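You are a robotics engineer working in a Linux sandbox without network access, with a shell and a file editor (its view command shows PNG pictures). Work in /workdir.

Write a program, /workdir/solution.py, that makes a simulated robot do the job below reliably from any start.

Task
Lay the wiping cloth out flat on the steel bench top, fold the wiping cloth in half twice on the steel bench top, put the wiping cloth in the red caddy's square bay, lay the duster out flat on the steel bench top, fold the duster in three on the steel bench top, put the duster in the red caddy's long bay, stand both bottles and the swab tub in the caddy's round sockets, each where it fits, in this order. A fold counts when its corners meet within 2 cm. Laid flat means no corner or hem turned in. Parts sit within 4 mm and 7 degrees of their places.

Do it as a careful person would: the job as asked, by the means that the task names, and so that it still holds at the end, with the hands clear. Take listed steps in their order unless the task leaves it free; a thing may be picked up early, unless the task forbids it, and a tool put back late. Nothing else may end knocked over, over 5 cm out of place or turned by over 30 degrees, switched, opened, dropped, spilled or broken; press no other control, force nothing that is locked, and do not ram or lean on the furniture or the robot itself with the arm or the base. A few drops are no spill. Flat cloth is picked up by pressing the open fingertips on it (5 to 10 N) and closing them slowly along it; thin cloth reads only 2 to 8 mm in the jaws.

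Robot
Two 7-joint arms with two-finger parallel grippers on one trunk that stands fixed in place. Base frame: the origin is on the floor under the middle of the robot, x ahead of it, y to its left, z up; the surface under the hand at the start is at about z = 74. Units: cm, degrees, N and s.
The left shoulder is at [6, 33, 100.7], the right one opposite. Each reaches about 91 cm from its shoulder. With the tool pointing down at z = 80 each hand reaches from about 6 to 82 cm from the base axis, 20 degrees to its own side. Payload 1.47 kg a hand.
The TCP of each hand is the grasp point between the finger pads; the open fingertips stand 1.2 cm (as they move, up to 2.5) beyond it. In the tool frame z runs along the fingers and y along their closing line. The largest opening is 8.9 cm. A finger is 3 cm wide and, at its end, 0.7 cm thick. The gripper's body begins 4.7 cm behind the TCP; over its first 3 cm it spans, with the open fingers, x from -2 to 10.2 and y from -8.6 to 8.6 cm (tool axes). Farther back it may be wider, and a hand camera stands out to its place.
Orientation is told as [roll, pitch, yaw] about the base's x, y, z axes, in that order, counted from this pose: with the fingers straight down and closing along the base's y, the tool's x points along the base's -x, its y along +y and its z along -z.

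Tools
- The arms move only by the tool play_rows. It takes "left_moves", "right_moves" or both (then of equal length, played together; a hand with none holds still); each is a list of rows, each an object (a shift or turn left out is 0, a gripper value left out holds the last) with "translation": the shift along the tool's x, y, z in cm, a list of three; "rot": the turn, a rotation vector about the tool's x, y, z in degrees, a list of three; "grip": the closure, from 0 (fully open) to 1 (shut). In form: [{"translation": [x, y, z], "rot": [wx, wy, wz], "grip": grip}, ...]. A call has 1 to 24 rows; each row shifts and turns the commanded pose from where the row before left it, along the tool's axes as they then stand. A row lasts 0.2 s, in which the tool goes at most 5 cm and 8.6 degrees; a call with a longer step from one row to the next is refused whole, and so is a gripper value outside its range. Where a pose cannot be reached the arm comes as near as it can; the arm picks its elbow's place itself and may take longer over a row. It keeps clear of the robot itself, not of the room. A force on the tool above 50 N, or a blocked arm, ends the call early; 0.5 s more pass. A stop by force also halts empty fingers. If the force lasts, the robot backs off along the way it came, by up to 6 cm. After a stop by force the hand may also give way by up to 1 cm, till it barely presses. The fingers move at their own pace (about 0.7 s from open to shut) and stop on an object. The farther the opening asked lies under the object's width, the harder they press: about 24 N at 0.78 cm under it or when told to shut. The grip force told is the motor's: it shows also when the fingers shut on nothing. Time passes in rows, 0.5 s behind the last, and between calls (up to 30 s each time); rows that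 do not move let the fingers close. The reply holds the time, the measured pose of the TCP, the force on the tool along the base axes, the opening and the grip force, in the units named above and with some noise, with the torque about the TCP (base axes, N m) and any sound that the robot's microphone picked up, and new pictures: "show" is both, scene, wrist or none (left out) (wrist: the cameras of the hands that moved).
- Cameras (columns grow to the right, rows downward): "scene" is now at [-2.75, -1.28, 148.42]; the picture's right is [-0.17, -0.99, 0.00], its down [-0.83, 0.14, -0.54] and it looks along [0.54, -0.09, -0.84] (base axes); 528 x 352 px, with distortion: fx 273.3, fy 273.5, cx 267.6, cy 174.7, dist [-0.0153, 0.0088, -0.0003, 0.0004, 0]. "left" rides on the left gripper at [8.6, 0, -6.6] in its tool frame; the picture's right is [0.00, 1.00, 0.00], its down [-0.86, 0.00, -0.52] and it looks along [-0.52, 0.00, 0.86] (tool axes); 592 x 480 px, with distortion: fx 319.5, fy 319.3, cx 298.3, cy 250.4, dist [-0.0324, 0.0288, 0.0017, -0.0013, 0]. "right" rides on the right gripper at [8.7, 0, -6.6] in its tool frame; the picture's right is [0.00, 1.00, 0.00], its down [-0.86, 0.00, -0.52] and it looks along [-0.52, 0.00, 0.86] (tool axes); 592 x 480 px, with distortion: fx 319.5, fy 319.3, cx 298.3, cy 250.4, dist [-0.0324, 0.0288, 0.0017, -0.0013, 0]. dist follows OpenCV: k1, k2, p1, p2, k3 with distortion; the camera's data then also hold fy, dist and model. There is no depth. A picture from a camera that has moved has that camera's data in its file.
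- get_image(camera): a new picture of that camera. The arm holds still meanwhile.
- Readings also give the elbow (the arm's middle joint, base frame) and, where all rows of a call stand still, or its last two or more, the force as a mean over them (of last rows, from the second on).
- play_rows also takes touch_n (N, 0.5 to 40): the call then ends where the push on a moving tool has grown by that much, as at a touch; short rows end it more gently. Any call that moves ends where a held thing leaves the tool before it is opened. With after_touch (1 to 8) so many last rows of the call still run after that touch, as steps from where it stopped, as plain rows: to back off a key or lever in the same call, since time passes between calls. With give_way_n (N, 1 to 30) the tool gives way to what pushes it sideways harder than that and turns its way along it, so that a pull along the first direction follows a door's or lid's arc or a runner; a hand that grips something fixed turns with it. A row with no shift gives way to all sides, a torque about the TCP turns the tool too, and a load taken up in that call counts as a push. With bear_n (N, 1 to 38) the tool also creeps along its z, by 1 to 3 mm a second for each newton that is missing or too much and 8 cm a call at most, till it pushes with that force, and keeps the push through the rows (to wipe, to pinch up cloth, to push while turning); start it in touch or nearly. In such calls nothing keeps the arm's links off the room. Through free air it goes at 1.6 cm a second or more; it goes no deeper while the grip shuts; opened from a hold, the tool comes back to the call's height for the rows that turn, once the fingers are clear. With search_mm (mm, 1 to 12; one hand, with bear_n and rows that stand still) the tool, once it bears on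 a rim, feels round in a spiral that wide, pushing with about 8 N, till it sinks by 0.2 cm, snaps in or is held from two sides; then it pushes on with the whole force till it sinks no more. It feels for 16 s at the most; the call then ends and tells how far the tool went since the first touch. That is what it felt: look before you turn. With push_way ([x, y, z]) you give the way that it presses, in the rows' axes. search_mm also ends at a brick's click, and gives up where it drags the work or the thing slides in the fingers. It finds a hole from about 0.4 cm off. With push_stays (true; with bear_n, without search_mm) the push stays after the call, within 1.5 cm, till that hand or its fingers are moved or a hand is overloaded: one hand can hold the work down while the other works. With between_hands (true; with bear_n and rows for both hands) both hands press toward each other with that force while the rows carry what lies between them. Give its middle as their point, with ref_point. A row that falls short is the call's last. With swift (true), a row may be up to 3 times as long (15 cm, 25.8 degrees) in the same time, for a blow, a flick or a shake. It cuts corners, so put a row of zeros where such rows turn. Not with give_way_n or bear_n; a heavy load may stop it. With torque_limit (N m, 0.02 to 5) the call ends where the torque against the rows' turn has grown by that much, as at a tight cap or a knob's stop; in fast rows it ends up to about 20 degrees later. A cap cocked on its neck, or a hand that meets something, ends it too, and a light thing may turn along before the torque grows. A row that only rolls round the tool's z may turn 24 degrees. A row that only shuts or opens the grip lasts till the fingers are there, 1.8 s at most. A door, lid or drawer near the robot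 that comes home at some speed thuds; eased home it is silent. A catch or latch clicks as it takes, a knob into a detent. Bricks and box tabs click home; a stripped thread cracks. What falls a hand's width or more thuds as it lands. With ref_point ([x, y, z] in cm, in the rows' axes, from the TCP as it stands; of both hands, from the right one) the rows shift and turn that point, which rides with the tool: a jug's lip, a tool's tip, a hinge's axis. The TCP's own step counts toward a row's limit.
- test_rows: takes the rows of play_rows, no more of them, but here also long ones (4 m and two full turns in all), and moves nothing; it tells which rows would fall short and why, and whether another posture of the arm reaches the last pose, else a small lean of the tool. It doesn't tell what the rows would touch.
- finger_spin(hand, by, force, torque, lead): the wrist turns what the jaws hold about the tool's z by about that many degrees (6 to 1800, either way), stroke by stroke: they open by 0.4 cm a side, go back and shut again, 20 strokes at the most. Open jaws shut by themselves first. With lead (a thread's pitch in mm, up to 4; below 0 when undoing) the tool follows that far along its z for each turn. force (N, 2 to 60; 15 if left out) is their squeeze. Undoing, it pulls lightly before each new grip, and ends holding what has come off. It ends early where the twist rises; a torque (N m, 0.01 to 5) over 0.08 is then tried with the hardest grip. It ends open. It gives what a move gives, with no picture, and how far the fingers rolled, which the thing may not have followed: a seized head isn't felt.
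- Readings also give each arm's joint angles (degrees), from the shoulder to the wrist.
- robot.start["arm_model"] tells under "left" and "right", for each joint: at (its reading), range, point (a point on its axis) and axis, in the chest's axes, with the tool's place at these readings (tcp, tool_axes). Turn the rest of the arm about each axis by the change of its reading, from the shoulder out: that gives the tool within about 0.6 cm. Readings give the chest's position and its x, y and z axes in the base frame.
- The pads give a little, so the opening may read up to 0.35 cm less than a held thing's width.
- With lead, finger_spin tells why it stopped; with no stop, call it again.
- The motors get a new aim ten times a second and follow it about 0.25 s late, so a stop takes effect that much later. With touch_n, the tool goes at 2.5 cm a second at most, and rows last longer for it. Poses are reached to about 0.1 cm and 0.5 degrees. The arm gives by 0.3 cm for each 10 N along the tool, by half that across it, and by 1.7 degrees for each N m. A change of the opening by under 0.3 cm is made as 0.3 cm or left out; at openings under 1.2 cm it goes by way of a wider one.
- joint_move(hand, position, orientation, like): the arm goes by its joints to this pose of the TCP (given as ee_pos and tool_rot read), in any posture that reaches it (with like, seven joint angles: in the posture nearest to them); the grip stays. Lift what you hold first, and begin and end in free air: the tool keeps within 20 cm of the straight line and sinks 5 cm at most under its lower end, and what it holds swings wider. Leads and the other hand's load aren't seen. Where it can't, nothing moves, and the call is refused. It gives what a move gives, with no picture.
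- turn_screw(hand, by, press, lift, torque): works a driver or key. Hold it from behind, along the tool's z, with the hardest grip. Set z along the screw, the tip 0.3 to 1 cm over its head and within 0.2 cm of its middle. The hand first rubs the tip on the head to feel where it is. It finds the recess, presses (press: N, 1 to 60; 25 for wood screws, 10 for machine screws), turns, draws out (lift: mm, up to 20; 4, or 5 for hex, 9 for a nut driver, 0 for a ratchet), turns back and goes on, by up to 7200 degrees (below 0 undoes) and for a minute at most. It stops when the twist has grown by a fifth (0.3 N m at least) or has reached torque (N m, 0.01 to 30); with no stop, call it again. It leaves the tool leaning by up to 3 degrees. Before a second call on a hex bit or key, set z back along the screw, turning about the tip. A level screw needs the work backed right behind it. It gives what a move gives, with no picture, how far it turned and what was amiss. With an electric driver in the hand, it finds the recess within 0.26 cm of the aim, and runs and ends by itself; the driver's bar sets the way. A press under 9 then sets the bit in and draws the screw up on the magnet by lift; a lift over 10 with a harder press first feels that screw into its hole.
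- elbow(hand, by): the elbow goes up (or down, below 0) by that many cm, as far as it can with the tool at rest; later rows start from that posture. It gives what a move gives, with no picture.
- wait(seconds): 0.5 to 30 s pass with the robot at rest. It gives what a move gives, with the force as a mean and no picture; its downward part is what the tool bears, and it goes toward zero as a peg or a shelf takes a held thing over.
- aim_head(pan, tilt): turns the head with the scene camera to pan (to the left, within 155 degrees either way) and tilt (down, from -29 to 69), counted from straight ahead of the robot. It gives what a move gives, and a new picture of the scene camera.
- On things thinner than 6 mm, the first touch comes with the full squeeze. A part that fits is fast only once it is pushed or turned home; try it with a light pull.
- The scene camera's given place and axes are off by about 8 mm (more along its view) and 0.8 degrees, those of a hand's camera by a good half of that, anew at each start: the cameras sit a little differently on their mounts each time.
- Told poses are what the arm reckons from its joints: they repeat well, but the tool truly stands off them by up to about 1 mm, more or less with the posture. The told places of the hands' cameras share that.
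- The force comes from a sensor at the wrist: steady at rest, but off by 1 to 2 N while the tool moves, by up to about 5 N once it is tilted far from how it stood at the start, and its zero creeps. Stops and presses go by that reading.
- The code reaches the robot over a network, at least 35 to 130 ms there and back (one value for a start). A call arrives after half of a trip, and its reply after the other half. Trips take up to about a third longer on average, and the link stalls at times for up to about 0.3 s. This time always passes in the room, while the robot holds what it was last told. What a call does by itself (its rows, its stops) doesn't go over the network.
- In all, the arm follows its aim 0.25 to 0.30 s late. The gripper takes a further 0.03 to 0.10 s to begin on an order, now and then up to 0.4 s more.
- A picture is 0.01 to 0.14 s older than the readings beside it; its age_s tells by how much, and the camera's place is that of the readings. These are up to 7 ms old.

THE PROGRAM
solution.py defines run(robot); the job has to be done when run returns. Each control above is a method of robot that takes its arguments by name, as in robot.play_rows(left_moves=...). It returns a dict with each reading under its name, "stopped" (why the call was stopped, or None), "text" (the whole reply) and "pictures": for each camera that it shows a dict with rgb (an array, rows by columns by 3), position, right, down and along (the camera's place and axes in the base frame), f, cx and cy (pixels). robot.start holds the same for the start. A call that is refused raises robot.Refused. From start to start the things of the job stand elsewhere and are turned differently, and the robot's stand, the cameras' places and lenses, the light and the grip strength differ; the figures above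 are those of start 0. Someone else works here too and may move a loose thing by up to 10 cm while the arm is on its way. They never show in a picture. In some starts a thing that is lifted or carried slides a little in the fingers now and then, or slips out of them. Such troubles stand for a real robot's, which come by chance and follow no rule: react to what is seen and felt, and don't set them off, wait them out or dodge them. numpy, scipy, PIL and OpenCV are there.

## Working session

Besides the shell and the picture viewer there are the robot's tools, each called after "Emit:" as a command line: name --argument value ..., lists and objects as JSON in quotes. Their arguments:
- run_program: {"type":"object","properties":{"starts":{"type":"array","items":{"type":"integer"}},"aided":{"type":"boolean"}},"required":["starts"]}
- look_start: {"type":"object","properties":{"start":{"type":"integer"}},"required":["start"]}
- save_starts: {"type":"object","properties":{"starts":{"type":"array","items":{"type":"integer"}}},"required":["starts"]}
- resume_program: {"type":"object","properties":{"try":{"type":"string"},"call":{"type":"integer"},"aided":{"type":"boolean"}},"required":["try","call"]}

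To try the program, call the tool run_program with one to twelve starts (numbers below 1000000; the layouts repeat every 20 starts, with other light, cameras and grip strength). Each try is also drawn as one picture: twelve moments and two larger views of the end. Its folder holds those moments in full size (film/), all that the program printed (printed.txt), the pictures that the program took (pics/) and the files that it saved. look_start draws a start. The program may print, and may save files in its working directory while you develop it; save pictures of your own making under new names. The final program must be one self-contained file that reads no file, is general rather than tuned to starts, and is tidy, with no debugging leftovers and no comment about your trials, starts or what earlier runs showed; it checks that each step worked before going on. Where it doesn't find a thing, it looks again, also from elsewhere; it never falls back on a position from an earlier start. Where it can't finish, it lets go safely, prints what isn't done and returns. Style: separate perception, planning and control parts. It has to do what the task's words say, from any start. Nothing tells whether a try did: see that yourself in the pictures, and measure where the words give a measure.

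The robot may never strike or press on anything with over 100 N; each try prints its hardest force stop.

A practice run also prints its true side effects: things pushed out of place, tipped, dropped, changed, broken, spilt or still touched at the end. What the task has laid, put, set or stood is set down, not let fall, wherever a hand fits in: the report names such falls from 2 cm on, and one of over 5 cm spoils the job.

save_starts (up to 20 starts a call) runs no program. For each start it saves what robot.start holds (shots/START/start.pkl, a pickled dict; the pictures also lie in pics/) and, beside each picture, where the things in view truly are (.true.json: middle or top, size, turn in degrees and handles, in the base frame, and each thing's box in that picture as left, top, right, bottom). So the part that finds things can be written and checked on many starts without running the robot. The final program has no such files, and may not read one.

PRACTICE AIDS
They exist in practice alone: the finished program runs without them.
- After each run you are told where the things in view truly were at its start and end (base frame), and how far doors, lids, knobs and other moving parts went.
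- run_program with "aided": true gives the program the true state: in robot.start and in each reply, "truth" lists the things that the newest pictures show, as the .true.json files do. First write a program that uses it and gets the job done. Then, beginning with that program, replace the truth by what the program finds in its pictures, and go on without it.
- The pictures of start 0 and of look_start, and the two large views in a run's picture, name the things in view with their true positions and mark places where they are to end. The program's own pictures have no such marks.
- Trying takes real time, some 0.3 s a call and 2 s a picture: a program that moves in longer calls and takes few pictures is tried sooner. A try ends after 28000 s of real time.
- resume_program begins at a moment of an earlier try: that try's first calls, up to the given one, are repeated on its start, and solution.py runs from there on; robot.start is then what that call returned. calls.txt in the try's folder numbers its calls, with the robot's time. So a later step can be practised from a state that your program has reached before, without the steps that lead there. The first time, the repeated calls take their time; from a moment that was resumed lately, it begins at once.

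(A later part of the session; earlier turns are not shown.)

View /workdir/pics/m.png

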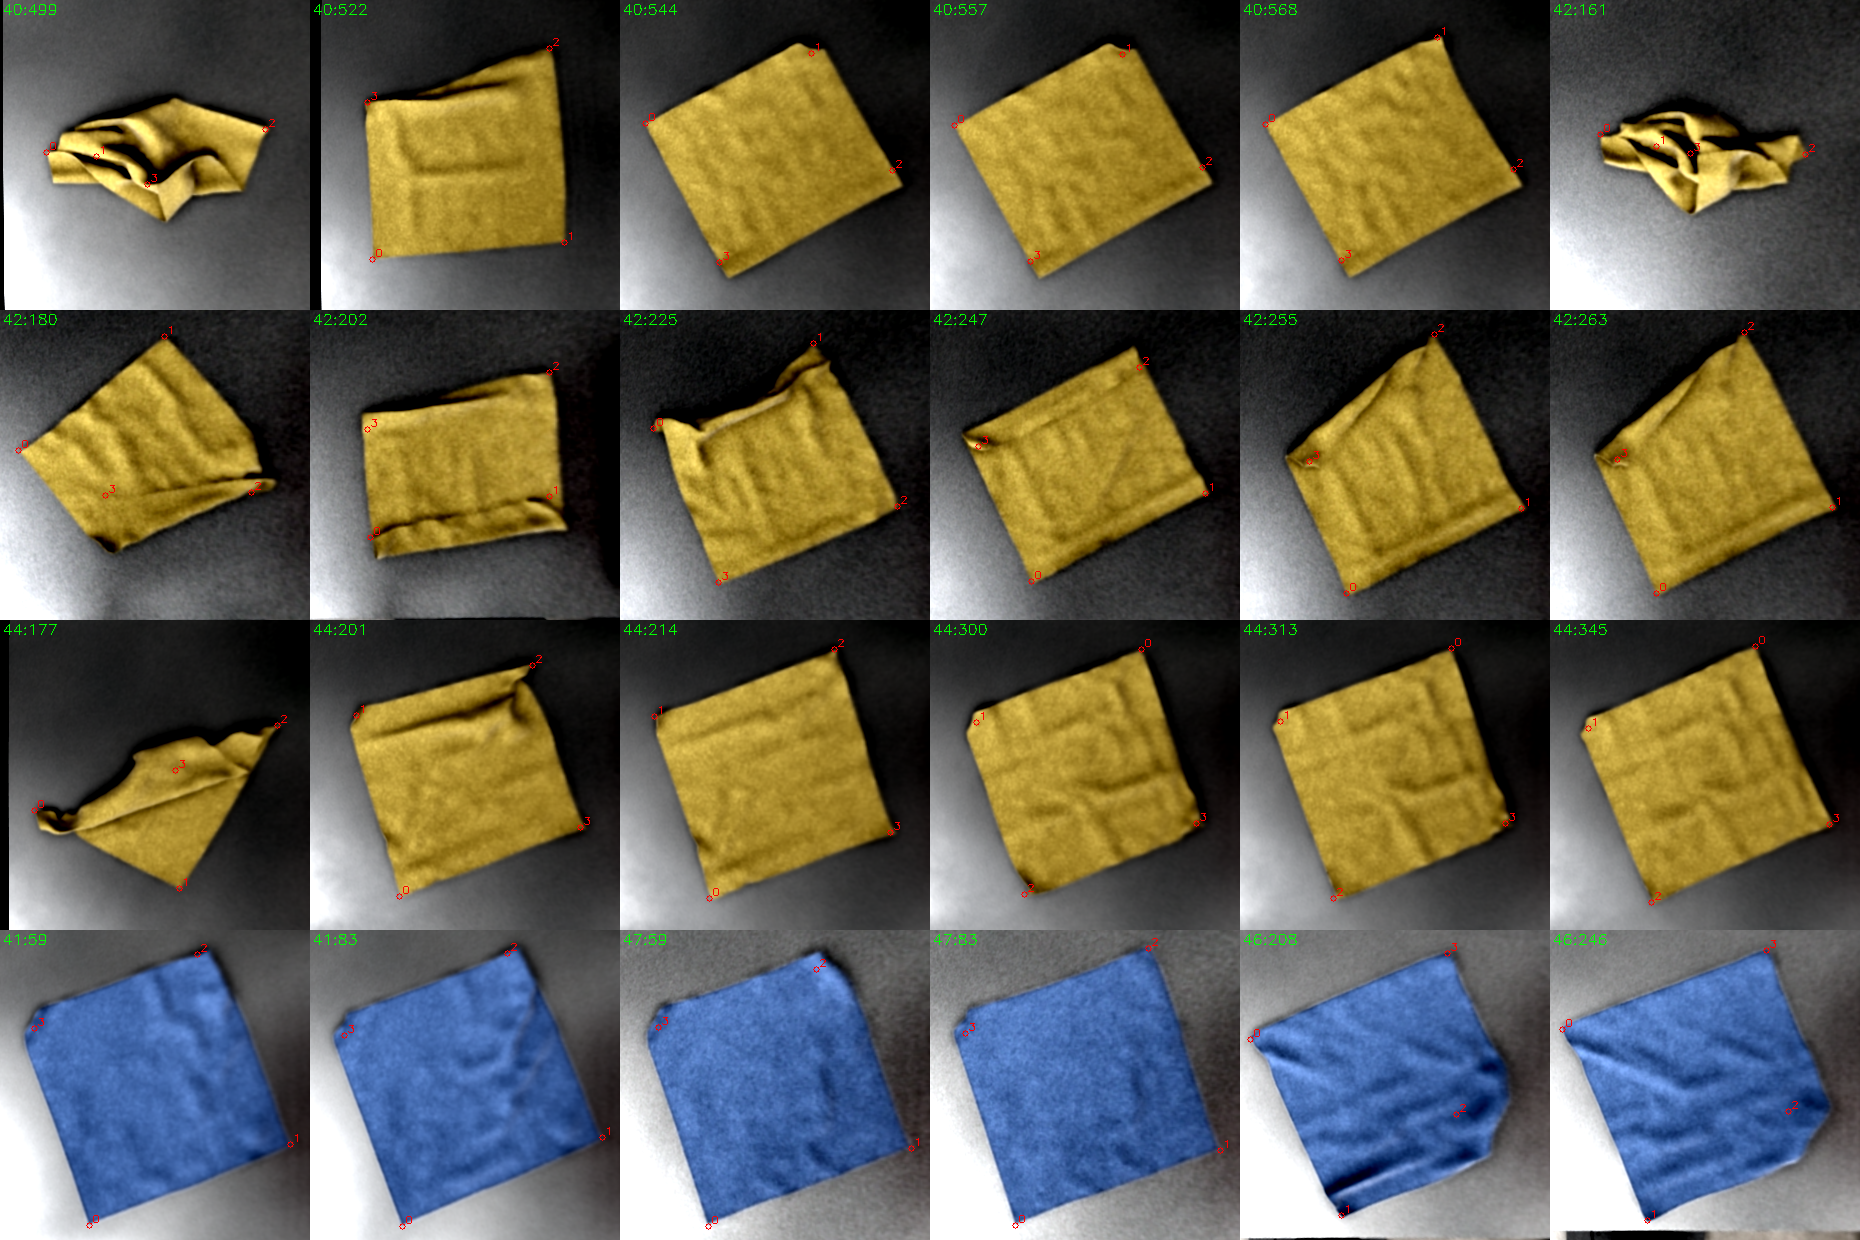

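```bash
cd /workdir && ls src dev && wc -l src/*.py && cat src/a_head.py src/g_clothplan.py
```

```text
dev:
b2.py
bench1.py
brief.py
build.sh
cal012.pkl
cal1.py
cal2.py
cloth1.py
corners.py
draw.py
e1.py
e10.py
e11.py
e12.py
e13.py
e14.py
e15.py
e16.py
e2.py
e3.py
e4.py
e5.py
e6.py
e7.py
e8.py
e9.py
hooks.py
hooks_029.py
hues.py
kin.py
last.sh
layouts.pkl
lib0.py
lib1.py
look1.py
m1.py
m2.py
m3.py
m4.py
m5.py
mock.py
mont.py
n1.py
n2.py
n3.py
off.py
pick.py
r1.py
sheet.py
src_029
t.py
t_lying.py

src:
a_head.py
b_view.py
c_caddy.py
d_cloth.py
e_round.py
f_plan.py
g_clothplan.py
g_roundplan.py
h_arms.py
i_place.py
j_cloth.py
k_round.py
l_job.py
   63 src/a_head.py
  122 src/b_view.py
  153 src/c_caddy.py
  183 src/d_cloth.py
  166 src/e_round.py
  146 src/f_plan.py
  248 src/g_clothplan.py
  117 src/g_roundplan.py
  245 src/h_arms.py
  105 src/i_place.py
  331 src/j_cloth.py
  141 src/k_round.py
   36 src/l_job.py
 2056 total
"""Flatten, fold and stow two cloths, then stand two bottles and a tub in the caddy.

Perception turns pictures into outlines and places, planning picks grips and paths,
control moves the arms, and the job strings them together. Units: cm, degrees, N, s.
"""
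import contextlib
import functools
import itertools
import math
from dataclasses import dataclass, field, replace

import cv2
import numpy as np
from scipy.ndimage import map_coordinates
from scipy.optimize import least_squares, minimize
from scipy.spatial.transform import Rotation

HANDS = ("left", "right")
TABLE = 74.0
RIM = TABLE + 3.0
CADDY_FLOOR = TABLE + 0.4
CADDY_FOOT = TABLE + 0.75


class Trouble(Exception):
    """A step did not work."""


class Setback(Trouble):
    """A step went wrong in a way that doing it again makes good; the hands are empty."""


class OutOfTime(Exception):
    """The job has to be given up."""


def unit(v):
    return np.asarray(v, float) / max(np.linalg.norm(v), 1e-9)


def apart(a, b):
    return float(np.linalg.norm(np.asarray(a, float) - b))


def at(xy, z):
    return np.array([xy[0], xy[1], z], float)


def heading(v):
    return math.degrees(math.atan2(v[1], v[0]))


def toward(angle):
    return np.array([math.cos(math.radians(angle)), math.sin(math.radians(angle))])


def across(v):
    return np.array([-v[1], v[0]], float)


def wrap(angle, about=0.0, period=360.0):
    return (angle - about + period / 2) % period - period / 2 + about



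@dataclass(frozen=True)
class Nip:
    """A way to pinch cloth: how far inside of its outline, how wide, how hard, and how far the hand goes inward."""
    inset: float
    gap: float
    force: float
    shift: float = 0.0


@dataclass(frozen=True)
class Cloth:
    """A square cloth. One that is `limp` tucks a pinched corner under. `lip` takes it when it is folded."""
    name: str
    colour: str
    side: float
    limp: bool
    folded: tuple
    lip: Nip
    bay: Bay


WIPING_CLOTH = Cloth("wiping cloth", "blue", 29.7, False, (14.85, 14.85), Nip(1.7, 5.0, 14.0), SQUARE_BAY)
DUSTER = Cloth("duster", "yellow", 26.9, True, (26.9, 9.0), Nip(2.95, 7.5, 22.0), LONG_BAY)
TIP_NIPS = (Nip(1.4, 4.0, 7.0, 0.7), Nip(2.0, 5.2, 9.0, 0.7), Nip(4.0, 4.0, 10.0, 1.2))
RIDGE_NIPS = {1: (Nip(2.5, 4.5, 7.0), Nip(2.5, 4.5, 9.0), Nip(3.0, 5.0, 11.0)),
              2: (Nip(2.5, 5.0, 13.0), Nip(2.5, 4.6, 17.0), Nip(2.5, 5.4, 20.0), Nip(2.5, 5.0, 24.0))}
LAY_HEADING = 20.0
FOLD_TOLERANCE = 2.2


def work_centre(bench, caddy):
    """A free place on the bench top where the hands reach all corners of a cloth."""
    y = max(caddy.corners()[:, 1].max() + 25, 3.0)
    near_corner = np.array([0.0, y]) + 19.6 * toward(LAY_HEADING + 135) - SHOULDERS["left"][:2]
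    clear_of_shoulder = math.sqrt(max((NEAREST + 0.5) ** 2 - near_corner[1] ** 2, 0)) - near_corner[0]
    return np.array([max(bench.near + 22, 44.0, clear_of_shoulder), y])


def unevenness(patch, quad, cloth):
    """By how many cm a cloth is off lying flat; large where it isn't open."""
    if quad is None or patch.area < 0.77 * cloth.side ** 2:
        return 10.0
    return max(quad.dents.max(), 0.7 * (cloth.side - quad.sides.min()), quad.waviness, 0.4 * quad.skew)


def fold_error(quad, length, width):
    """By how many cm a folded cloth is off a rectangle of the size that it should have."""
    if quad is None:
        return 10.0
    sides = np.roll(quad.sides, int(quad.sides[0] + quad.sides[2] < quad.sides[1] + quad.sides[3]))
    over = sides - [length, width, length, width]
    return max(1.2 * over.max(), -0.8 * over.min(), 0.8 * quad.dents.max(), 1.2 * quad.waviness, 0.7 * quad.skew)


def pinch_poses(hand, spot, direction, gap):
    """The poses in reach that pinch at a spot along a direction with both fingertips level."""
    yaw = closing_yaw(hand, spot, direction)
    poses = [Pose(at(spot, TABLE), yaw + half, lean * toward(yaw), gap)
             for half in (0, -180, 180) for lean in (0, 6, -6, 12, -12, 20, -20)]
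    return [pose for pose in poses if wrist_strain(hand, pose) < 155 and in_reach(hand, pose.moved(up=9))]


def easiest_grips(choices, later=lambda hand, pose: pose):
    """One pose a hand from its choices, or None. `later` tells how the hand will stand at the end."""
    def effort(hand, pose):
        strain = wrist_strain(hand, later(hand, pose))
        return max(strain, wrist_strain(hand, pose)) + 8 * apart(pose.lean, 0) + 1000 * (strain > 155)

    options = [dict(zip(choices, poses)) for poses in itertools.product(*choices.values())]
    for effort_sum, k in sorted((sum(effort(*item) for item in poses.items()), k) for k, poses in enumerate(options)):
        if effort_sum < 1000 and (len(choices) == 1 or hands_room(options[k]) > 1.6):
            return options[k]
    return None


def by_side(first, second, place=lambda thing: thing):
    """Two things, each for the hand on its side."""
    return dict(zip(HANDS, sorted((first, second), key=lambda thing: -place(thing)[1])))


@dataclass
class Spread:
    """Two grips with the ways from them into the cloth, the hands' turns in the air and the way they then draw.

    With `flip` the cloth comes to lie on its other face, so that what was tucked under shows on top."""
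    nip: Nip
    inward: dict
    grips: dict
    turns: dict
    way: np.ndarray
    flip: bool


def rim_between(patch, a, b):
    steps = abs(a.index - b.index)
    return min(steps, len(patch.outline) - steps) * OUTLINE_STEP


def spread_choices(patch, quad, cloth):
    """Pairs of tips with how much they promise to open the cloth."""
    if quad is not None and patch.area > 0.72 * cloth.side ** 2:
        tips = quad_tips(patch, quad)
        return [(a.quality * b.quality * math.exp(-abs(cloth.side - side) / 3), a, b)
                for a, b, side in zip(tips, tips[1:] + tips[:1], quad.sides)]
    choices = []
    for a, b in itertools.combinations(find_tips(patch), 2):
        span = apart(a.place, b.place) / cloth.side
        hem = abs(rim_between(patch, a, b) / cloth.side - 1) < 0.25
        fit = 0.5 if span > 1.04 else (1.0 if hem else 0.7) * min(1.0, 0.35 + span)
        choices.append(((0.1 + a.quality) * (0.1 + b.quality) * fit, a, b))
    return choices


def ranked_pairs(patch, quad, cloth, released):
    """Pairs of tips, best first. Taking the cloth again where it was just released gains little."""
    def worth(promise, a, b):
        again = sum(any(apart(tip.place, place) < 6 for place in released) for tip in (a, b))
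        squarely = abs(unit(a.place - b.place) @ toward(LAY_HEADING + 90))
        return promise * (0.75 + 0.25 * squarely) * (1.0, 0.9, 0.15)[again]

    return sorted(((worth(*choice), *choice[1:]) for choice in spread_choices(patch, quad, cloth)),
                  key=lambda choice: -choice[0])


def plan_spread(patch, a, b, centre, nip, flip):
    """How to spread a cloth by these two tips, or None where the hands can't take both."""
    tips = by_side(a, b, lambda tip: tip.place)
    spots = {hand: tip.place + nip.inset * tip.inward for hand, tip in tips.items()}
    line = unit(spots["left"] - spots["right"])
    if apart(*spots.values()) < 11.5 or line[1] < 0.2:
        return None
    ahead = toward(LAY_HEADING) * np.sign((patch.middle - a.place) @ across(line) + 1e-6)
    swing = LAY_HEADING + 90 - heading(line)
    out = {"left": toward(LAY_HEADING + 90), "right": toward(LAY_HEADING - 90)}
    turns = {hand: swing + wrap(heading(out[hand] * (-0.4 if flip else 1) + ahead) - heading(-tip.inward) - swing)
             for hand, tip in tips.items()}
    grips = easiest_grips({hand: pinch_poses(hand, spots[hand], tip.inward, nip.gap) for hand, tip in tips.items()},
                          lambda hand, pose: Pose(at(centre + 12 * out[hand], TABLE), pose.yaw + turns[hand]))
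    inward = {hand: tip.inward for hand, tip in tips.items()}
    return Spread(nip, inward, grips, turns, -ahead if flip else ahead, flip) if grips else None


@dataclass
class Stroke:
    """Where a smoothing stroke for a corner begins, which way it goes and how far the hand opens for it."""
    corner: np.ndarray
    start: np.ndarray
    way: np.ndarray
    gap: float
    need: float


def corner_strokes(patch, quad, cloth):
    """A stroke for each corner: out along the diagonal, or across a hem that is turned in there."""
    short = np.maximum(cloth.side - quad.sides, 0)
    along = [unit(quad.corners[(k + 1) % 4] - quad.corners[k]) for k in range(4)]

    def turned_in(k):
        band = [quad.corners[k] + s * along[k] + depth * across(along[k])
                for s in np.arange(2, quad.sides[k] - 2) for depth in np.arange(0.9, 5.0, 0.2)]
        return (short[k - 1] + short[(k + 1) % 4]) * (0.03 + patch.roughness(band))

    hem = max(range(4), key=turned_in)
    widths = {hem: (short[hem - 1], along[hem]), (hem + 1) % 4: (short[(hem + 1) % 4], -along[hem])}
    strokes = []
    for k, (corner, dent) in enumerate(zip(quad.corners, quad.dents)):
        width, inward = widths.get(k, (0.0, None))
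        if width > 1.7:
            way = unit(-across(along[hem]) - 0.25 * inward)
            strokes.append(Stroke(corner, corner + 2.0 * inward - max(width + 2.7, 6.0) * way, way, 8.6, width ** 2))
        else:
            way, inset = unit(corner - quad.middle), float(np.clip(2 * dent + 2.2, 6.0, 9.0))
            need = dent ** 2 + 0.25 * min(max(short[k], short[k - 1]), 1.7) ** 2
            strokes.append(Stroke(corner, corner - inset * way, way, min(inset + 1.0, 8.6), need))
    return strokes


def plan_smoothing(patch, quad, cloth, stroked):
    """Strokes and poses for the two neighbouring corners that need it most, or None.

    Corners that have been stroked before count for less."""
    def need(stroke):
        return stroke.need / (1 + sum(apart(stroke.corner, place) < 6 for place in stroked)) ** 2

    strokes = corner_strokes(patch, quad, cloth)
    for pair in sorted(zip(strokes, strokes[1:] + strokes[:1]), key=lambda pair: -sum(map(need, pair))):
        pair = by_side(*pair, lambda stroke: stroke.start)
        poses = easiest_grips({hand: pinch_poses(hand, stroke.start, stroke.way, 1.0) for hand, stroke in pair.items()})
        if poses:
            return pair, poses
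    return None


def drawing_path(end, way, hang, drag, floor=TABLE):
    """Points along which cloth that hangs `hang` below the fingertips is laid down and drawn `drag` further."""
    start = end - way * (hang + drag)
    touch = min(1.5 + drag / 2, 5.0)
    return [at(start, floor + hang + 2.5), at(start + way * touch, floor + hang - 0.5),
            at(end - way * 2.0, floor + 1.6), at(end, floor + 0.8)]


def fold_line(quad, share, way):
    """The line across a quad at a share of its sides that run nearest to `way`.

    Returns its two ends, the way that those sides truly run, and their length."""
    options = []
    for k in range(4):
        a, b, c, d = np.roll(quad.corners, k, 0)
        options.append((a + share * (d - a), b + share * (c - b), unit(d - a + c - b), (apart(a, d) + apart(b, c)) / 2))
    return max(options, key=lambda option: option[2] @ way)


def line_grips(first, second, nip):
    """Two grips on a fold line that close across it, or None."""
    line = unit(second - first)
    spots = by_side(first + nip.inset * line, second - nip.inset * line)
    return easiest_grips({hand: pinch_poses(hand, spot, across(line), nip.gap) for hand, spot in spots.items()})


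def carried(held, middle, swing=0.0):
    """Hands moved as one, so that the point between their tips is at `middle`, and turned about it."""
    centre = np.mean([pose.tip for pose in held.values()], axis=0)
    turn = Rotation.from_euler("z", swing, degrees=True).as_matrix()
    return {hand: Pose(middle + turn @ (pose.tip - centre), pose.yaw + swing, turn[:2, :2] @ pose.lean)
            for hand, pose in held.items()}


def plan_stow(patch, nip, target, way):
    """The right hand's grip on the near edge of a folded cloth, the way out over that edge, the cloth's
    length that way, and the turn that makes this edge face `way`."""
    middle, along, length, width = patch.box()
    sides = [along, -along] + [across(along), -across(along)] * (length < 1.5 * width)
    out = max(sides, key=lambda side: side @ toward(LAY_HEADING + 180))
    length, turn = float(np.ptp(patch.outline @ out)), wrap(heading(way) - heading(out))
    grips = easiest_grips({"right": pinch_poses("right", middle + out * (length / 2 - nip.inset), out, nip.gap)},
                          lambda hand, pose: Pose(at(target, TABLE), pose.yaw + turn))
    if grips is None:
        raise Trouble("the folded cloth is out of reach")
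    return grips, out, length, turn


def spot_between_walls(patch, caddy):
    """A place on a cloth that lies in or on the caddy, with none of its walls under it."""
    places = patch.inner_places(2.0)[::7]
    room = np.max([caddy.gap(places)] + [-caddy.beyond(bay, places).max(1) for bay in (SQUARE_BAY, LONG_BAY)], axis=0)
    return places[np.argmax(np.minimum(room, 4.5) + 0.1 * patch.grid.read(patch.inside, places))]
```

```bash
cd /workdir && cat src/h_arms.py
```

```text
# ================================================================ control

TIME_ALLOWED = 3000.0
SMALL_TURN = 30.0


class Arms:
    """Moves the two hands and takes pictures."""

    def __init__(self, robot):
        self.robot = robot
        self.readings = dict(robot.start)
        self.mounts = {}
        self.lane = (-41.0, 48.0)
        self.deadline = self.readings["time"] + TIME_ALLOWED

    def call(self, tool, **arguments):
        if self.readings["time"] > self.deadline:
            raise OutOfTime("the job takes too long")
        try:
            reply = getattr(self.robot, tool)(**arguments)
        except self.robot.Refused as refusal:
            raise Trouble(f"{tool} was refused: {refusal}") from refusal
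        self.readings.update(reply)
        return reply

    def look(self, camera):
        picture = self.call("get_image", camera=camera)["pictures"][camera]
        return View(picture, camera, self.mounts.get(camera, np.zeros(6)))

    def opening(self, hand):
        return self.readings[hand + "_grip_width"]

    def force(self, hand):
        return np.array(self.readings[hand + "_wrist_force"], float)

    def pose(self, hand):
        tcp = np.array(self.readings[hand + "_ee_pos"], float)
        turn = Rotation.from_euler("xyz", self.readings[hand + "_tool_rot"], degrees=True)
        along = turn.apply([0, 0, -1])
        lean = unit(along[:2]) * math.degrees(math.acos(min(1.0, -along[2])))
        level = Rotation.from_rotvec([-lean[1], lean[0], 0], degrees=True) * turn
        roll = self.readings[hand + "_joint angles"][6] * (1 if hand == "left" else -1)
        return Pose(tcp + FINGERTIP * along, wrap(heading(level.apply([1, 0, 0])), middle_yaw(hand, tcp) + roll), lean)

    def poses(self, hands=HANDS):
        return {hand: self.pose(hand) for hand in hands}

    def play(self, rows, **options):
        return self.call("play_rows", **{hand + "_moves": moves for hand, moves in rows.items()}, **options)

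    def rows(self, hand, path):
        rows, last = [], self.pose(hand)
        for pose in path:
            rows.append({"translation": (last.axes.T @ (pose.tcp - last.tcp)).tolist(),
                         "rot": Rotation.from_matrix(last.axes.T @ pose.axes).as_rotvec(degrees=True).tolist()})
            if pose.gap is not None:
                rows[-1]["grip"] = closure(pose.gap)
            last = pose
        return rows

    def follow(self, waypoints, step=4.2, turn=7.5, **options):
        """Move through waypoints (hand -> Pose) on straight lines. Returns why it was stopped, or None."""
        last, path = self.poses(waypoints[0]), []
        for goal in waypoints:
            goal = {hand: within_reach(hand, pose) for hand, pose in goal.items()}
            count = max(math.ceil(max(apart(goal[hand].tcp, last[hand].tcp) / step, 1,
                                      math.hypot(goal[hand].yaw - last[hand].yaw,
                                                 apart(goal[hand].lean, last[hand].lean)) / turn)) for hand in goal)
            path += [{hand: last[hand].blend(goal[hand], (k + 1) / count) for hand in goal} for k in range(count)]
            last = goal
        for first in range(0, len(path), 24):
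            part = path[first:first + 24]
            stopped = self.play({hand: self.rows(hand, [row[hand] for row in part]) for hand in last},
                                **options)["stopped"]
            if stopped:
                return stopped
            if any(apart(self.pose(hand).tip, pose.tip) > 1.5 for hand, pose in part[-1].items()):
                return "a hand fell short"
        return None

    def move(self, *waypoints, **options):
        stopped = self.follow(waypoints, **options)
        if stopped:
            raise Trouble(stopped)

    def elbow_out(self, hand):
        """How far the elbow stands sideways off the line from the shoulder to the hand."""
        shoulder = SHOULDERS[hand][:2]
        return abs(across(unit(self.pose(hand).xy - shoulder)) @ (self.readings[hand + "_elbow"][:2] - shoulder))

    def spin(self, yaws):
        """Turn hands on the spot by their joints, which also sets their elbows upright."""
        for hand, yaw in yaws.items():
            pose = self.pose(hand)
            if abs(yaw - pose.yaw) > SMALL_TURN or self.elbow_out(hand) > 9:
                pose = pose.but(yaw=yaw)
                turn = Rotation.from_matrix(pose.axes @ np.diag([-1.0, 1.0, -1.0])).as_euler("xyz", degrees=True)
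                self.call("joint_move", hand=hand, position=pose.tcp.tolist(), orientation=turn.tolist(),
                          like=upright_posture(hand, pose))

    def travel(self, goals):
        """Take hands up, over and down to their goals, keeping them off each other."""
        goals = {hand: within_reach(hand, pose) for hand, pose in goals.items()}
        if any(self.pose(hand).tip[2] < TRAVEL_HEIGHT - 1 for hand in goals):
            self.move({hand: pose.raised_to(max(pose.tip[2], TRAVEL_HEIGHT)) for hand, pose in self.poses(goals).items()})
        over = {hand: pose.raised_to(max(pose.tip[2], TRAVEL_HEIGHT)) for hand, pose in goals.items()}
        yaws = {hand: pose.yaw for hand, pose in goals.items()}
        turned = {hand: self.pose(hand).but(yaw=yaw) for hand, yaw in yaws.items()}
        unturned = {hand: pose.but(yaw=self.pose(hand).yaw) for hand, pose in over.items()}
        if not self._may_spin(turned) or not self._free([turned, over]):
            there = self._free([unturned, over]) and all(wrist_strain(*item) < 165 for item in unturned.items())
            self.move(unturned if there else {hand: aside(hand, pose) for hand, pose in self.poses().items()})
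        self.spin(yaws)
        self.move(over, goals)

    def _may_spin(self, turned):
        now = self.poses()
        spinning = [hand for hand, pose in turned.items() if abs(pose.yaw - now[hand].yaw) > SMALL_TURN]
        return not spinning or (apart(now["left"].xy, now["right"].xy) > 25 and all(
            self.lane[0] < now[hand].xy[1] < self.lane[1] and wrist_strain(hand, turned[hand]) < 165 for hand in spinning))

    def _free(self, waypoints):
        last = self.poses()
        for goal in waypoints:
            goal = {**last, **goal}
            for share in np.linspace(0.1, 1, 10):
                if hands_room({hand: last[hand].blend(goal[hand], share) for hand in HANDS}) < 0.5:
                    return False
            last = goal
        return True

    def open(self, hands, gap):
        self.play({hand: [{"grip": closure(gap)}] * 2 for hand in hands})

    def rise(self, hands, by=8.0):
        self.follow([{hand: pose.moved(up=by) for hand, pose in self.poses(hands).items()}], step=2.5)

    def _onto_cloth(self, poses, top):
        self.follow([{hand: pose.raised_to(top + 0.4 - fingers_short(pose.gap or 0) + 0.025 * apart(pose.lean, 0))
                      for hand, pose in poses.items()}], step=3)

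    def _bear(self, force, *phases):
        """Press on cloth. In each phase the fingers go through some openings while the hands shift evenly."""
        rows = {hand: [{}] * 3 for hand in phases[0]}
        for phase in phases:
            for hand, (gaps, shift) in phase.items():
                step = (self.pose(hand).axes.T @ at(np.divide(shift, len(gaps)), 0)).tolist()
                rows[hand] += [{"grip": closure(gap), "translation": step} for gap in gaps]
        self.play({hand: moves + [{}] * 2 for hand, moves in rows.items()}, bear_n=force)

    def pinch(self, grips, force, top=TABLE + 0.2, shifts=None, slack=0.0):
        """Press the open fingertips on cloth and shut them along it. Tells whether every hand holds some."""
        self._onto_cloth(grips, top)
        self._bear(force, {hand: (np.linspace(pose.gap, 0, 7)[1:], (shifts or {}).get(hand, (0, 0)))
                           for hand, pose in grips.items()})
        for _ in range(3):
            before = {hand: self.opening(hand) for hand in grips}
            if max(before.values()) < 0.35:
                break
            self.play({hand: [{"grip": 1.0}] * 3 for hand in grips}, bear_n=3.0)
            if all(before[hand] - self.opening(hand) < 0.05 for hand in grips):
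                break
        poses = self.poses(grips)
        middle = np.mean([pose.xy for pose in poses.values()], axis=0)
        self.follow([{hand: pose.moved(slack * unit(middle - pose.xy), up=1.5) for hand, pose in poses.items()}], step=0.8)
        return self.hold_cloth(grips)

    def hold_cloth(self, hands):
        return all(self.opening(hand) > 0.09 for hand in hands)

    def smooth(self, poses, outward, gaps, force, pull=0.0, top=TABLE + 0.1):
        """Hold cloth down with one finger and stroke it outward with the other by opening the hand to its gap.

        Two hands first draw the cloth between them straight by `pull` each."""
        self._onto_cloth({hand: pose.but(lean=pose.lean + 1.2 * outward[hand]) for hand, pose in poses.items()}, top)
        middle = np.mean([pose.xy for pose in poses.values()], axis=0)
        begin = {hand: pose.gap or 0.0 for hand, pose in poses.items()}
        draw = {hand: ([begin[hand]] * 3, pull * unit(pose.xy - middle)) for hand, pose in poses.items()}
        stroke = {hand: (np.linspace(begin[hand], gaps[hand], 9)[1:], outward[hand] * (gaps[hand] - begin[hand]) / 2)
                  for hand in poses}
        self._bear(force, *([draw, stroke] if pull else [stroke]))
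        self.rise(poses, 6.0)

    def unpinch(self, hands, gap, force=5.0, top=TABLE):
        """Let go by opening the fingers while they press on the cloth, which draws out the pinched ridge."""
        self._onto_cloth(self.poses(hands), top)
        self._bear(force, dict.fromkeys(hands, (np.linspace(0, gap, 7)[1:], (0, 0))))
        self.rise(hands)

    def let_go(self, hands, gap):
        """Let go by opening the fingers where they are."""
        self.open(hands, gap)
        self.rise(hands)

    def feel_down(self, hand, z, force=3.0):
        """Lower a hand until it touches something, to z at the lowest. Returns the height of its tip."""
        self.follow([{hand: self.pose(hand).raised_to(z)}], step=0.3, touch_n=force)
        return self.pose(hand).tip[2]

    def slide(self, hand, grip, shift, top=TABLE + 0.5):
        """Press on a cloth and push it along."""
        self._onto_cloth({hand: grip}, top)
        self._bear(4.0, {hand: ([grip.gap] * min(19, math.ceil(apart(shift, 0) / 1.5) + 1), shift)})
        self.rise([hand])

    def empty_hands(self):
        """Lower whatever the hands hold until it rests, and let go of it."""
        holding = [hand for hand in HANDS if self.opening(hand) > 0.09 and self.readings[hand + "_finger_force"] > 8]
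        if len(holding) == 2:
            self.follow([{hand: pose.raised_to(TABLE + 4) for hand, pose in self.poses().items()}], step=0.5, touch_n=4.0)
        for hand in holding:
            self.feel_down(hand, TABLE + 1.0, 4.0)
            self.open([hand], min(self.opening(hand) + 3.0, WIDEST))
        self.follow([{hand: pose.raised_to(max(pose.tip[2], TRAVEL_HEIGHT)) for hand, pose in self.poses().items()}], step=2.5)

    def tauten(self, longest):
        """Draw the hands apart until the cloth between them is straight. Returns their distance."""
        line = unit(self.pose("left").xy - self.pose("right").xy)

        def span():
            return apart(self.pose("left").xy, self.pose("right").xy)

        def tension():
            return float((self.force("right") - self.force("left"))[:2] @ line) / 2

        def widen(by, **options):
            self.follow([{hand: self.pose(hand).moved(line * way * by / 2) for hand, way in zip(HANDS, (1, -1))}],
                        **options)

        slack = tension()
        for _ in range(6):
            if span() > longest - 0.3 or not self.hold_cloth(HANDS):
                break
            widen(min(9.0, longest - span()), step=0.2, touch_n=2.2)
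            if tension() - slack > 0.6:
                widen(-0.2)
                break
        return span()


def closure(gap):
    return float(np.clip(1 - gap / WIDEST, 0, 1))
```

```bash
cd /workdir && cat src/j_cloth.py
```

```text
class ClothWork:
    """Flattens, folds and stows one cloth."""

    def __init__(self, arms, place, cloth):
        self.arms, self.place, self.cloth = arms, place, cloth
        self.whereabouts = self.doubted = None
        self.released, self.misses = [], 0

    def put_away(self):
        """Lay the cloth flat, fold it and put it in its bay; begin anew where a fold doesn't hold."""
        for _ in range(5):
            with contextlib.suppress(Setback):
                return self.stow(self.fold(*self.lay_flat()))
        raise Trouble(f"the {self.cloth.name} doesn't stay folded")

    def fold(self, patch, quad):
        raise NotImplementedError

    def see(self, height=50.0):
        """The whole cloth, seen from above."""
        arms, place = self.arms, self.place
        for attempt in range(6):
            if self.whereabouts is None:
                patch = find_patch(arms.look("scene"), self.cloth.colour, place.bench, 1.0)
                self.whereabouts = (place.centre, place.caddy.middle)[attempt % 2] if patch is None else patch.middle
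            hand, other = HANDS if self.whereabouts[1] > place.centre[1] - 20 else HANDS[::-1]
            yaw = (270, 180, 180, 120)[2 * (hand == "right") + attempt // 2 % 2]
            arms.travel({hand: view_pose(hand, self.whereabouts, yaw, height), other: place.rest(other)})
            patch = find_patch(arms.look(hand), self.cloth.colour, place.bench, 0.2 if hand == "left" else 0.9)
            self.whereabouts = None if patch is None else patch.box()[0]
            if patch is not None and patch.whole:
                return patch
            height = min(height + 5, 55)
        raise Trouble(f"the {self.cloth.name} is not in view")

    def approach(self, grips, patch):
        """Bring the hands over their grips. Tells whether the cloth still lies as it was seen."""
        waiting = {hand: self.place.rest(hand) for hand in HANDS if hand not in grips}
        self.arms.travel({**waiting, **{hand: pose.raised_to(TABLE + 9) for hand, pose in grips.items()}})
        hand = next(iter(grips))
        seen_twice = self.doubted is not None and apart(self.doubted, patch.middle) < 0.8
        unmoved = seen_twice or lies_as_seen(patch, self.arms.look(hand), self.cloth.colour, grips[hand].xy)
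        self.doubted = None if unmoved else patch.middle
        return unmoved

    def carry(self, waypoints, **options):
        """Move with the cloth. Where that fails or a hand loses it, lay it down and give the step up."""
        hands = list(waypoints[0])
        stopped = "the cloth slipped" if not self.arms.hold_cloth(hands) else self.arms.follow(waypoints, **options)
        if stopped or not self.arms.hold_cloth(hands):
            self.put_down(hands)
            raise Setback(f"the {self.cloth.name} had to be put down: {stopped or 'it slipped'}")

    def put_down(self, hands):
        """Lay whatever these hands still hold on the free bench top."""
        arms, centre = self.arms, self.place.centre
        holding = [hand for hand in hands if arms.hold_cloth([hand])]
        self.whereabouts, self.released = None, []
        if len(holding) == 1 and arms.pose(holding[0]).tip[2] > TABLE + 6:
            hand = holding[0]
            other = HANDS[hand == "left"]
            arms.follow([{other: aside(other, arms.pose(other)).but(gap=WIDEST)}])
            way, yaw = toward(90 if hand == "left" else -90), arms.pose(hand).yaw
            path = drawing_path(centre + 11 * way, way, self.cloth.side, 2.0)
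            arms.follow([{hand: Pose(point, yaw)} for point in [at(arms.pose(hand).xy, path[0][2])] + path], step=3)
        elif holding:
            arms.follow([carried(arms.poses(holding), at(centre, arms.pose(holding[0]).tip[2])),
                         carried(arms.poses(holding), at(centre + [8, 0], TABLE + 1.0))] if len(holding) == 2 else
                        [{holding[0]: arms.pose(holding[0]).moved(up=-0.1)}], step=3)
        if holding:
            arms.let_go(holding, 5.0)

    def move_aside(self):
        """Slide the cloth off the free part of the bench top."""
        bench, centre = self.place.bench, self.place.centre
        for _ in range(5):
            patch = self.see(42.0)
            if np.hypot(*(patch.outline - centre).T).min() > 26:
                return
            self.slide_to(patch, np.array([bench.near + 36, bench.left - 14]))
        raise Trouble(f"the {self.cloth.name} can't be moved out of the way")

    def slide_to(self, patch, spot):
        """Push the cloth to a spot by the part of it that goes first."""
        shift = spot - patch.middle
        shift *= min(1.0, 28 / apart(shift, 0))
        inner = patch.inner_places(2.5)
        lead = inner[np.argmax((inner - patch.middle) @ unit(shift) - 0.5 * np.abs((inner - patch.middle) @ across(unit(shift))))]
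        for hand in HANDS:
            grips = easiest_grips({hand: [pose for pose in pinch_poses(hand, lead, shift, 1.5)
                                          if in_reach(hand, pose.moved(shift, up=3))]})
            if grips:
                if self.approach(grips, patch):
                    self.arms.slide(hand, grips[hand], shift)
                    self.whereabouts = patch.middle + shift
                return
        raise Trouble(f"the {self.cloth.name} is out of reach")

    def lay_flat(self):
        """Spread and smooth the cloth until it lies flat. Returns its patch and quad."""
        stroked, stale, widest, last = [], 0, 0.0, 10.0
        for attempt in range(32):
            patch = self.see()
            quad = fit_quad(patch)
            off, rounds = unevenness(patch, quad, self.cloth), len(stroked) // 2
            if off < 0.6 + 0.12 * rounds + 0.025 * attempt and apart(patch.middle, self.place.centre) < 12:
                return patch, quad
            stale = 0 if patch.area > 1.08 * widest else stale + 1
            widest = max(widest, patch.area)
            gaining = rounds < 2 or (rounds < 5 and off < max(last - 0.25, 1.3))
            smoothing = 0.6 < off < 5 and gaining and plan_smoothing(patch, quad, self.cloth, stroked)
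            last = off
            if self.place.caddy.gap(patch.outline).min() < 0.5:
                self.fetch(patch)
            elif smoothing:
                stroked += self.smooth(patch, *smoothing)
                continue
            elif stale > 2 and patch.area < 0.6 * self.cloth.side ** 2:
                self.shake_loose(patch, attempt)
                stale, widest = 0, 0.0
            else:
                with contextlib.suppress(Setback):
                    self.open_further(patch, quad, off < 5 or self.cloth.limp and patch.area > 0.42 * self.cloth.side ** 2)
            stroked = []
        raise Trouble(f"the {self.cloth.name} doesn't lie flat")

    def smooth(self, patch, strokes, poses):
        """Stroke two corners outward. Returns the corners that were stroked."""
        if not self.approach(poses, patch):
            return []
        self.arms.smooth(poses, {hand: stroke.way for hand, stroke in strokes.items()},
                         {hand: stroke.gap for hand, stroke in strokes.items()}, 7.0, pull=0.6)
        return [stroke.corner for stroke in strokes.values()]

    def open_further(self, patch, quad, flip):
        centre, pairs = self.place.centre, ranked_pairs(patch, quad, self.cloth, self.released)
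        astray = apart(patch.middle, centre) > 10
        for worth, a, b in pairs:
            if worth < (0.7 if astray else 0.0) * pairs[0][0] or astray and patch.area < 0.28 * self.cloth.side ** 2:
                break
            plan = plan_spread(patch, a, b, centre, TIP_NIPS[self.misses % len(TIP_NIPS)], flip)
            if plan:
                return self.spread(plan) if self.approach(plan.grips, patch) else None
        return self.slide_to(patch, centre) if astray else self.shake_loose(patch, 0)

    def spread(self, plan):
        """Pinch two tips, let the cloth hang taut between them and draw it out over the bench."""
        arms, centre, side = self.arms, self.place.centre, self.cloth.side
        if not arms.pinch(plan.grips, plan.nip.force, slack=0.8,
                          shifts={hand: inward * plan.nip.shift for hand, inward in plan.inward.items()}):
            self.stroke_free(plan)
            self.released, self.misses = [], self.misses + 1
            return
        self.misses, self.whereabouts = 0, centre
        held, line = arms.poses(), toward(LAY_HEADING + 90)
        swing = wrap(heading(line) - heading(held["left"].xy - held["right"].xy))
        span = max(apart(held["left"].xy, held["right"].xy) - 0.8, 10.5)
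        yaws = {hand: pose.yaw + swing for hand, pose in held.items()}
        self.carry([{hand: pose.moved(up=14) for hand, pose in held.items()}], step=2.0)
        self.carry([carried(arms.poses(), at(centre, TABLE + 19), swing / 2),
                    side_by_side(at(centre, TABLE + 20), line, span, yaws)], step=3)
        span = arms.tauten(math.sqrt(2) * side - 2)
        for share in (1.0, 0.6, 0.3, 0.0):
            yaws = {hand: pose.yaw + swing + share * (plan.turns[hand] - swing) for hand, pose in held.items()}
            if hands_room(side_by_side(at(centre, TABLE), line, span, yaws)) > 1.5:
                break
        hang = side - 1.5 if span < side - 1 else 0.75 * side
        path = [side_by_side(point, line, span, yaws)
                for point in drawing_path(centre + plan.way * (hang / 2 - 1.5), plan.way, hang, 6.5)]
        self.carry([side_by_side(at(centre, TABLE + hang), line, span, yaws), *path[:1] * 4], step=3)
        self.carry(path[1:], step=2.2)
        self.released = [pose.xy for pose in arms.poses().values()]
        if plan.flip:
            arms.open(HANDS, 3.0)
            arms.follow([{hand: pose.moved(plan.way * 4.5, up=-0.2) for hand, pose in arms.poses().items()}], step=1.0)
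            arms.rise(HANDS)
        else:
            self.stroke_free(plan)

    def stroke_free(self, plan):
        """Let go of two pinched tips by stroking them outward."""
        poses = self.arms.poses()
        outward = {hand: toward(heading(-plan.inward[hand]) + pose.yaw - plan.grips[hand].yaw) for hand, pose in poses.items()}
        self.arms.smooth(poses, outward, dict.fromkeys(HANDS, 6.8), 5.0)

    def shake_loose(self, patch, choice):
        """Lift the top layer alone near a tip, so that folds fall out, and lay the cloth down again."""
        tips = find_tips(patch)
        for tip in tips[choice % max(len(tips), 1):] + tips:
            grips = easiest_grips({"left": pinch_poses("left", tip.place + 4.0 * tip.inward, tip.inward, 4.0)})
            if grips:
                if self.approach(grips, patch):
                    if self.arms.pinch(grips, 7.0, TABLE + 0.5):
                        self.arms.rise(["left"], 28.0)
                    self.put_down(["left"])
                return
        self.slide_to(patch, self.place.centre + [1, 0])

    def fetch(self, patch):
        """Take the cloth out of or off the caddy and lay it on the free bench top."""
        arms, caddy = self.arms, self.place.caddy
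        grips = easiest_grips({"right": pinch_poses("right", spot_between_walls(patch, caddy), toward(caddy.turn), 4.5)})
        if grips is None:
            raise Trouble(f"the {self.cloth.name} is out of reach")
        arms.travel({"left": self.place.rest("left"), "right": grips["right"].raised_to(RIM + 4)})
        if arms.pinch(grips, 9.0, arms.feel_down("right", TABLE + 0.3)) and arms.opening("right") < 2.5:
            arms.rise(["right"], self.cloth.side + 3)
            self.put_down(["right"])
        else:
            arms.let_go(["right"], 5.0)

    def take_by_line(self, patch, quad, share, way, layers):
        """Pinch a ridge along a fold line.

        Returns the line's middle, the way across it, the cloth's length that way and the width of the pinch."""
        arms = self.arms
        for nip in RIDGE_NIPS[layers]:
            first, second, way, length = fold_line(quad, share, way)
            grips = line_grips(first, second, nip)
            if grips is None:
                raise Setback(f"the fold line of the {self.cloth.name} is out of reach")
            if self.approach(grips, patch):
                arms.pinch(grips, nip.force, TABLE + 0.25 * layers)
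                low, high = (0.09, 0.8) if layers == 1 else (0.35, 2.0)
                if all(low < arms.opening(hand) < high for hand in HANDS):
                    return (first + second) / 2, way, length, nip.gap
                arms.unpinch(HANDS, nip.gap + 1.0, nip.force)
            patch = self.see()
            quad = fit_quad(patch)
            if quad is None:
                break
        raise Setback(f"the {self.cloth.name} can't be taken along its fold line")

    def see_folded(self, length, width):
        """The cloth and its quad, if it lies folded to this size."""
        patch = self.see(44.0)
        quad = fit_quad(patch)
        if fold_error(quad, length, width) > FOLD_TOLERANCE:
            raise Setback(f"the corners of the {self.cloth.name} don't meet")
        return patch, quad

    def stow(self, patch):
        """Put the folded cloth in its bay."""
        place, bay = self.place, self.cloth.bay
        for _ in range(5):
            if place.caddy_has_moved():
                place.look_at_caddy()
            if place.caddy.gap(patch.outline).min() > 0.5:
                with contextlib.suppress(Setback):
                    self.lay_in_bay(patch)
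            elif place.caddy.beyond(bay, patch.outline).max() < 2.5:
                self.nudge_into_bay(patch)
            else:
                break
            patch = self.see_folded(*self.cloth.folded)[0]
            if self.is_in_bay(patch):
                return
        raise Setback(f"the {self.cloth.name} doesn't lie in the {bay.name}")

    def is_in_bay(self, patch):
        return self.place.caddy.beyond(self.cloth.bay, patch.outline).max() < 0.4

    def lay_in_bay(self, patch):
        """Take the folded cloth by its near edge, let it hang and lay it into its bay."""
        arms, place, nip = self.arms, self.place, self.cloth.lip
        target, way = place.caddy.place(self.cloth.bay.middle), toward(place.caddy.turn + 180)
        grips, out, length, turn = plan_stow(patch, nip, target, way)
        if not self.approach(grips, patch):
            return
        arms.pinch(grips, nip.force, TABLE + 0.8)
        held, hang = arms.pose("right"), length - nip.inset - nip.gap / 2

        def laying(middle, floor):
            path = drawing_path(middle + way * (hang - length / 2 + 0.8), way, hang, 1.0, floor + 0.3)
            return [{"right": Pose(point, held.yaw + turn)} for point in [at(path[0], TABLE + hang + 7)] + path[:1] * 4 + path[1:]]

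        self.carry([{"right": held.moved(-out * hang * 0.3, up=hang * 0.6)},
                    {"right": held.moved(-out * hang * 0.7, up=hang + 7)}], step=1.5)
        self.carry(laying(target, CADDY_FLOOR)[:1], step=2.2, turn=5)
        self.whereabouts, floor = (place.centre, TABLE) if place.caddy_has_moved() else (target, CADDY_FLOOR)
        self.carry(laying(self.whereabouts, floor), step=1.2)
        arms.let_go(["right"], 3.2)

    def nudge_into_bay(self, patch):
        """Push a cloth that rests on a wall of its bay toward the bay's middle."""
        caddy, middle = self.place.caddy, patch.box()[0]
        shift = caddy.place(self.cloth.bay.middle) - middle
        grips = easiest_grips({"right": pinch_poses("right", middle + unit(shift), toward(caddy.turn), 1.5)})
        if grips and self.approach(grips, patch):
            self.arms.slide("right", grips["right"], shift, CADDY_FLOOR + 1.0)


class WipingClothWork(ClothWork):

    def fold(self, patch, quad):
        side = self.cloth.side
        self.halve(patch, quad, toward(LAY_HEADING - 90), 1)
        self.halve(*self.see_folded(side, side / 2), toward(LAY_HEADING + 180), 2)
        return self.see_folded(*self.cloth.folded)[0]

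    def halve(self, patch, quad, way, layers):
        """Lift the cloth along its middle, so that the halves hang together, and lay them down."""
        middle, now, length, gap = self.take_by_line(patch, quad, 0.5, way, layers)
        swing = wrap(heading(way) - heading(now))
        swing, way = (swing, way) if abs(swing) > 12 else (0.0, now)
        held, hang = self.arms.poses(), (length - gap) / 2
        start = self.place.centre - way * (hang / 2 + 5 - gap / 4)
        path = [(0, hang + 2.5)] * 6 + [(0.7, hang + 1.2), (2.5, hang - 0.5), (hang + 3, 1.2 + 0.3 * layers),
                                        (hang + 5, 0.5 + 0.3 * layers)]
        self.carry([carried(held, at(middle, TABLE + hang + 2.5))], step=1.6)
        self.carry([carried(held, at(start, TABLE + hang + 2.5), swing)], step=1.5, turn=3)
        self.carry([carried(held, at(start + way * along, TABLE + z), swing) for along, z in path], step=1.2)
        self.arms.let_go(HANDS, 3.5)
        self.whereabouts = self.place.centre


class DusterWork(ClothWork):

    def fold(self, patch, quad):
        """Lift the cloth along a third and carry that ridge over to the far hem."""
        middle, way, length, gap = self.take_by_line(patch, quad, 1 / 3, toward(LAY_HEADING - 90), 1)
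        held, flap = self.arms.poses(), length / 3 - gap / 2
        hinge = middle + way * flap
        path = [(flap * math.cos(angle), (flap + 0.6) * math.sin(angle) + 0.9)
                for angle in np.radians([150, 120, 100, 90, 90, 90, 75, 60, 45, 30, 15, 0])]
        self.carry([carried(held, at(hinge + way * along, TABLE + z)) for along, z in path], step=1.1)
        self.arms.let_go(HANDS, 3.5)
        self.whereabouts = middle + way * length / 2
        return self.see_folded(*self.cloth.folded)[0]
```

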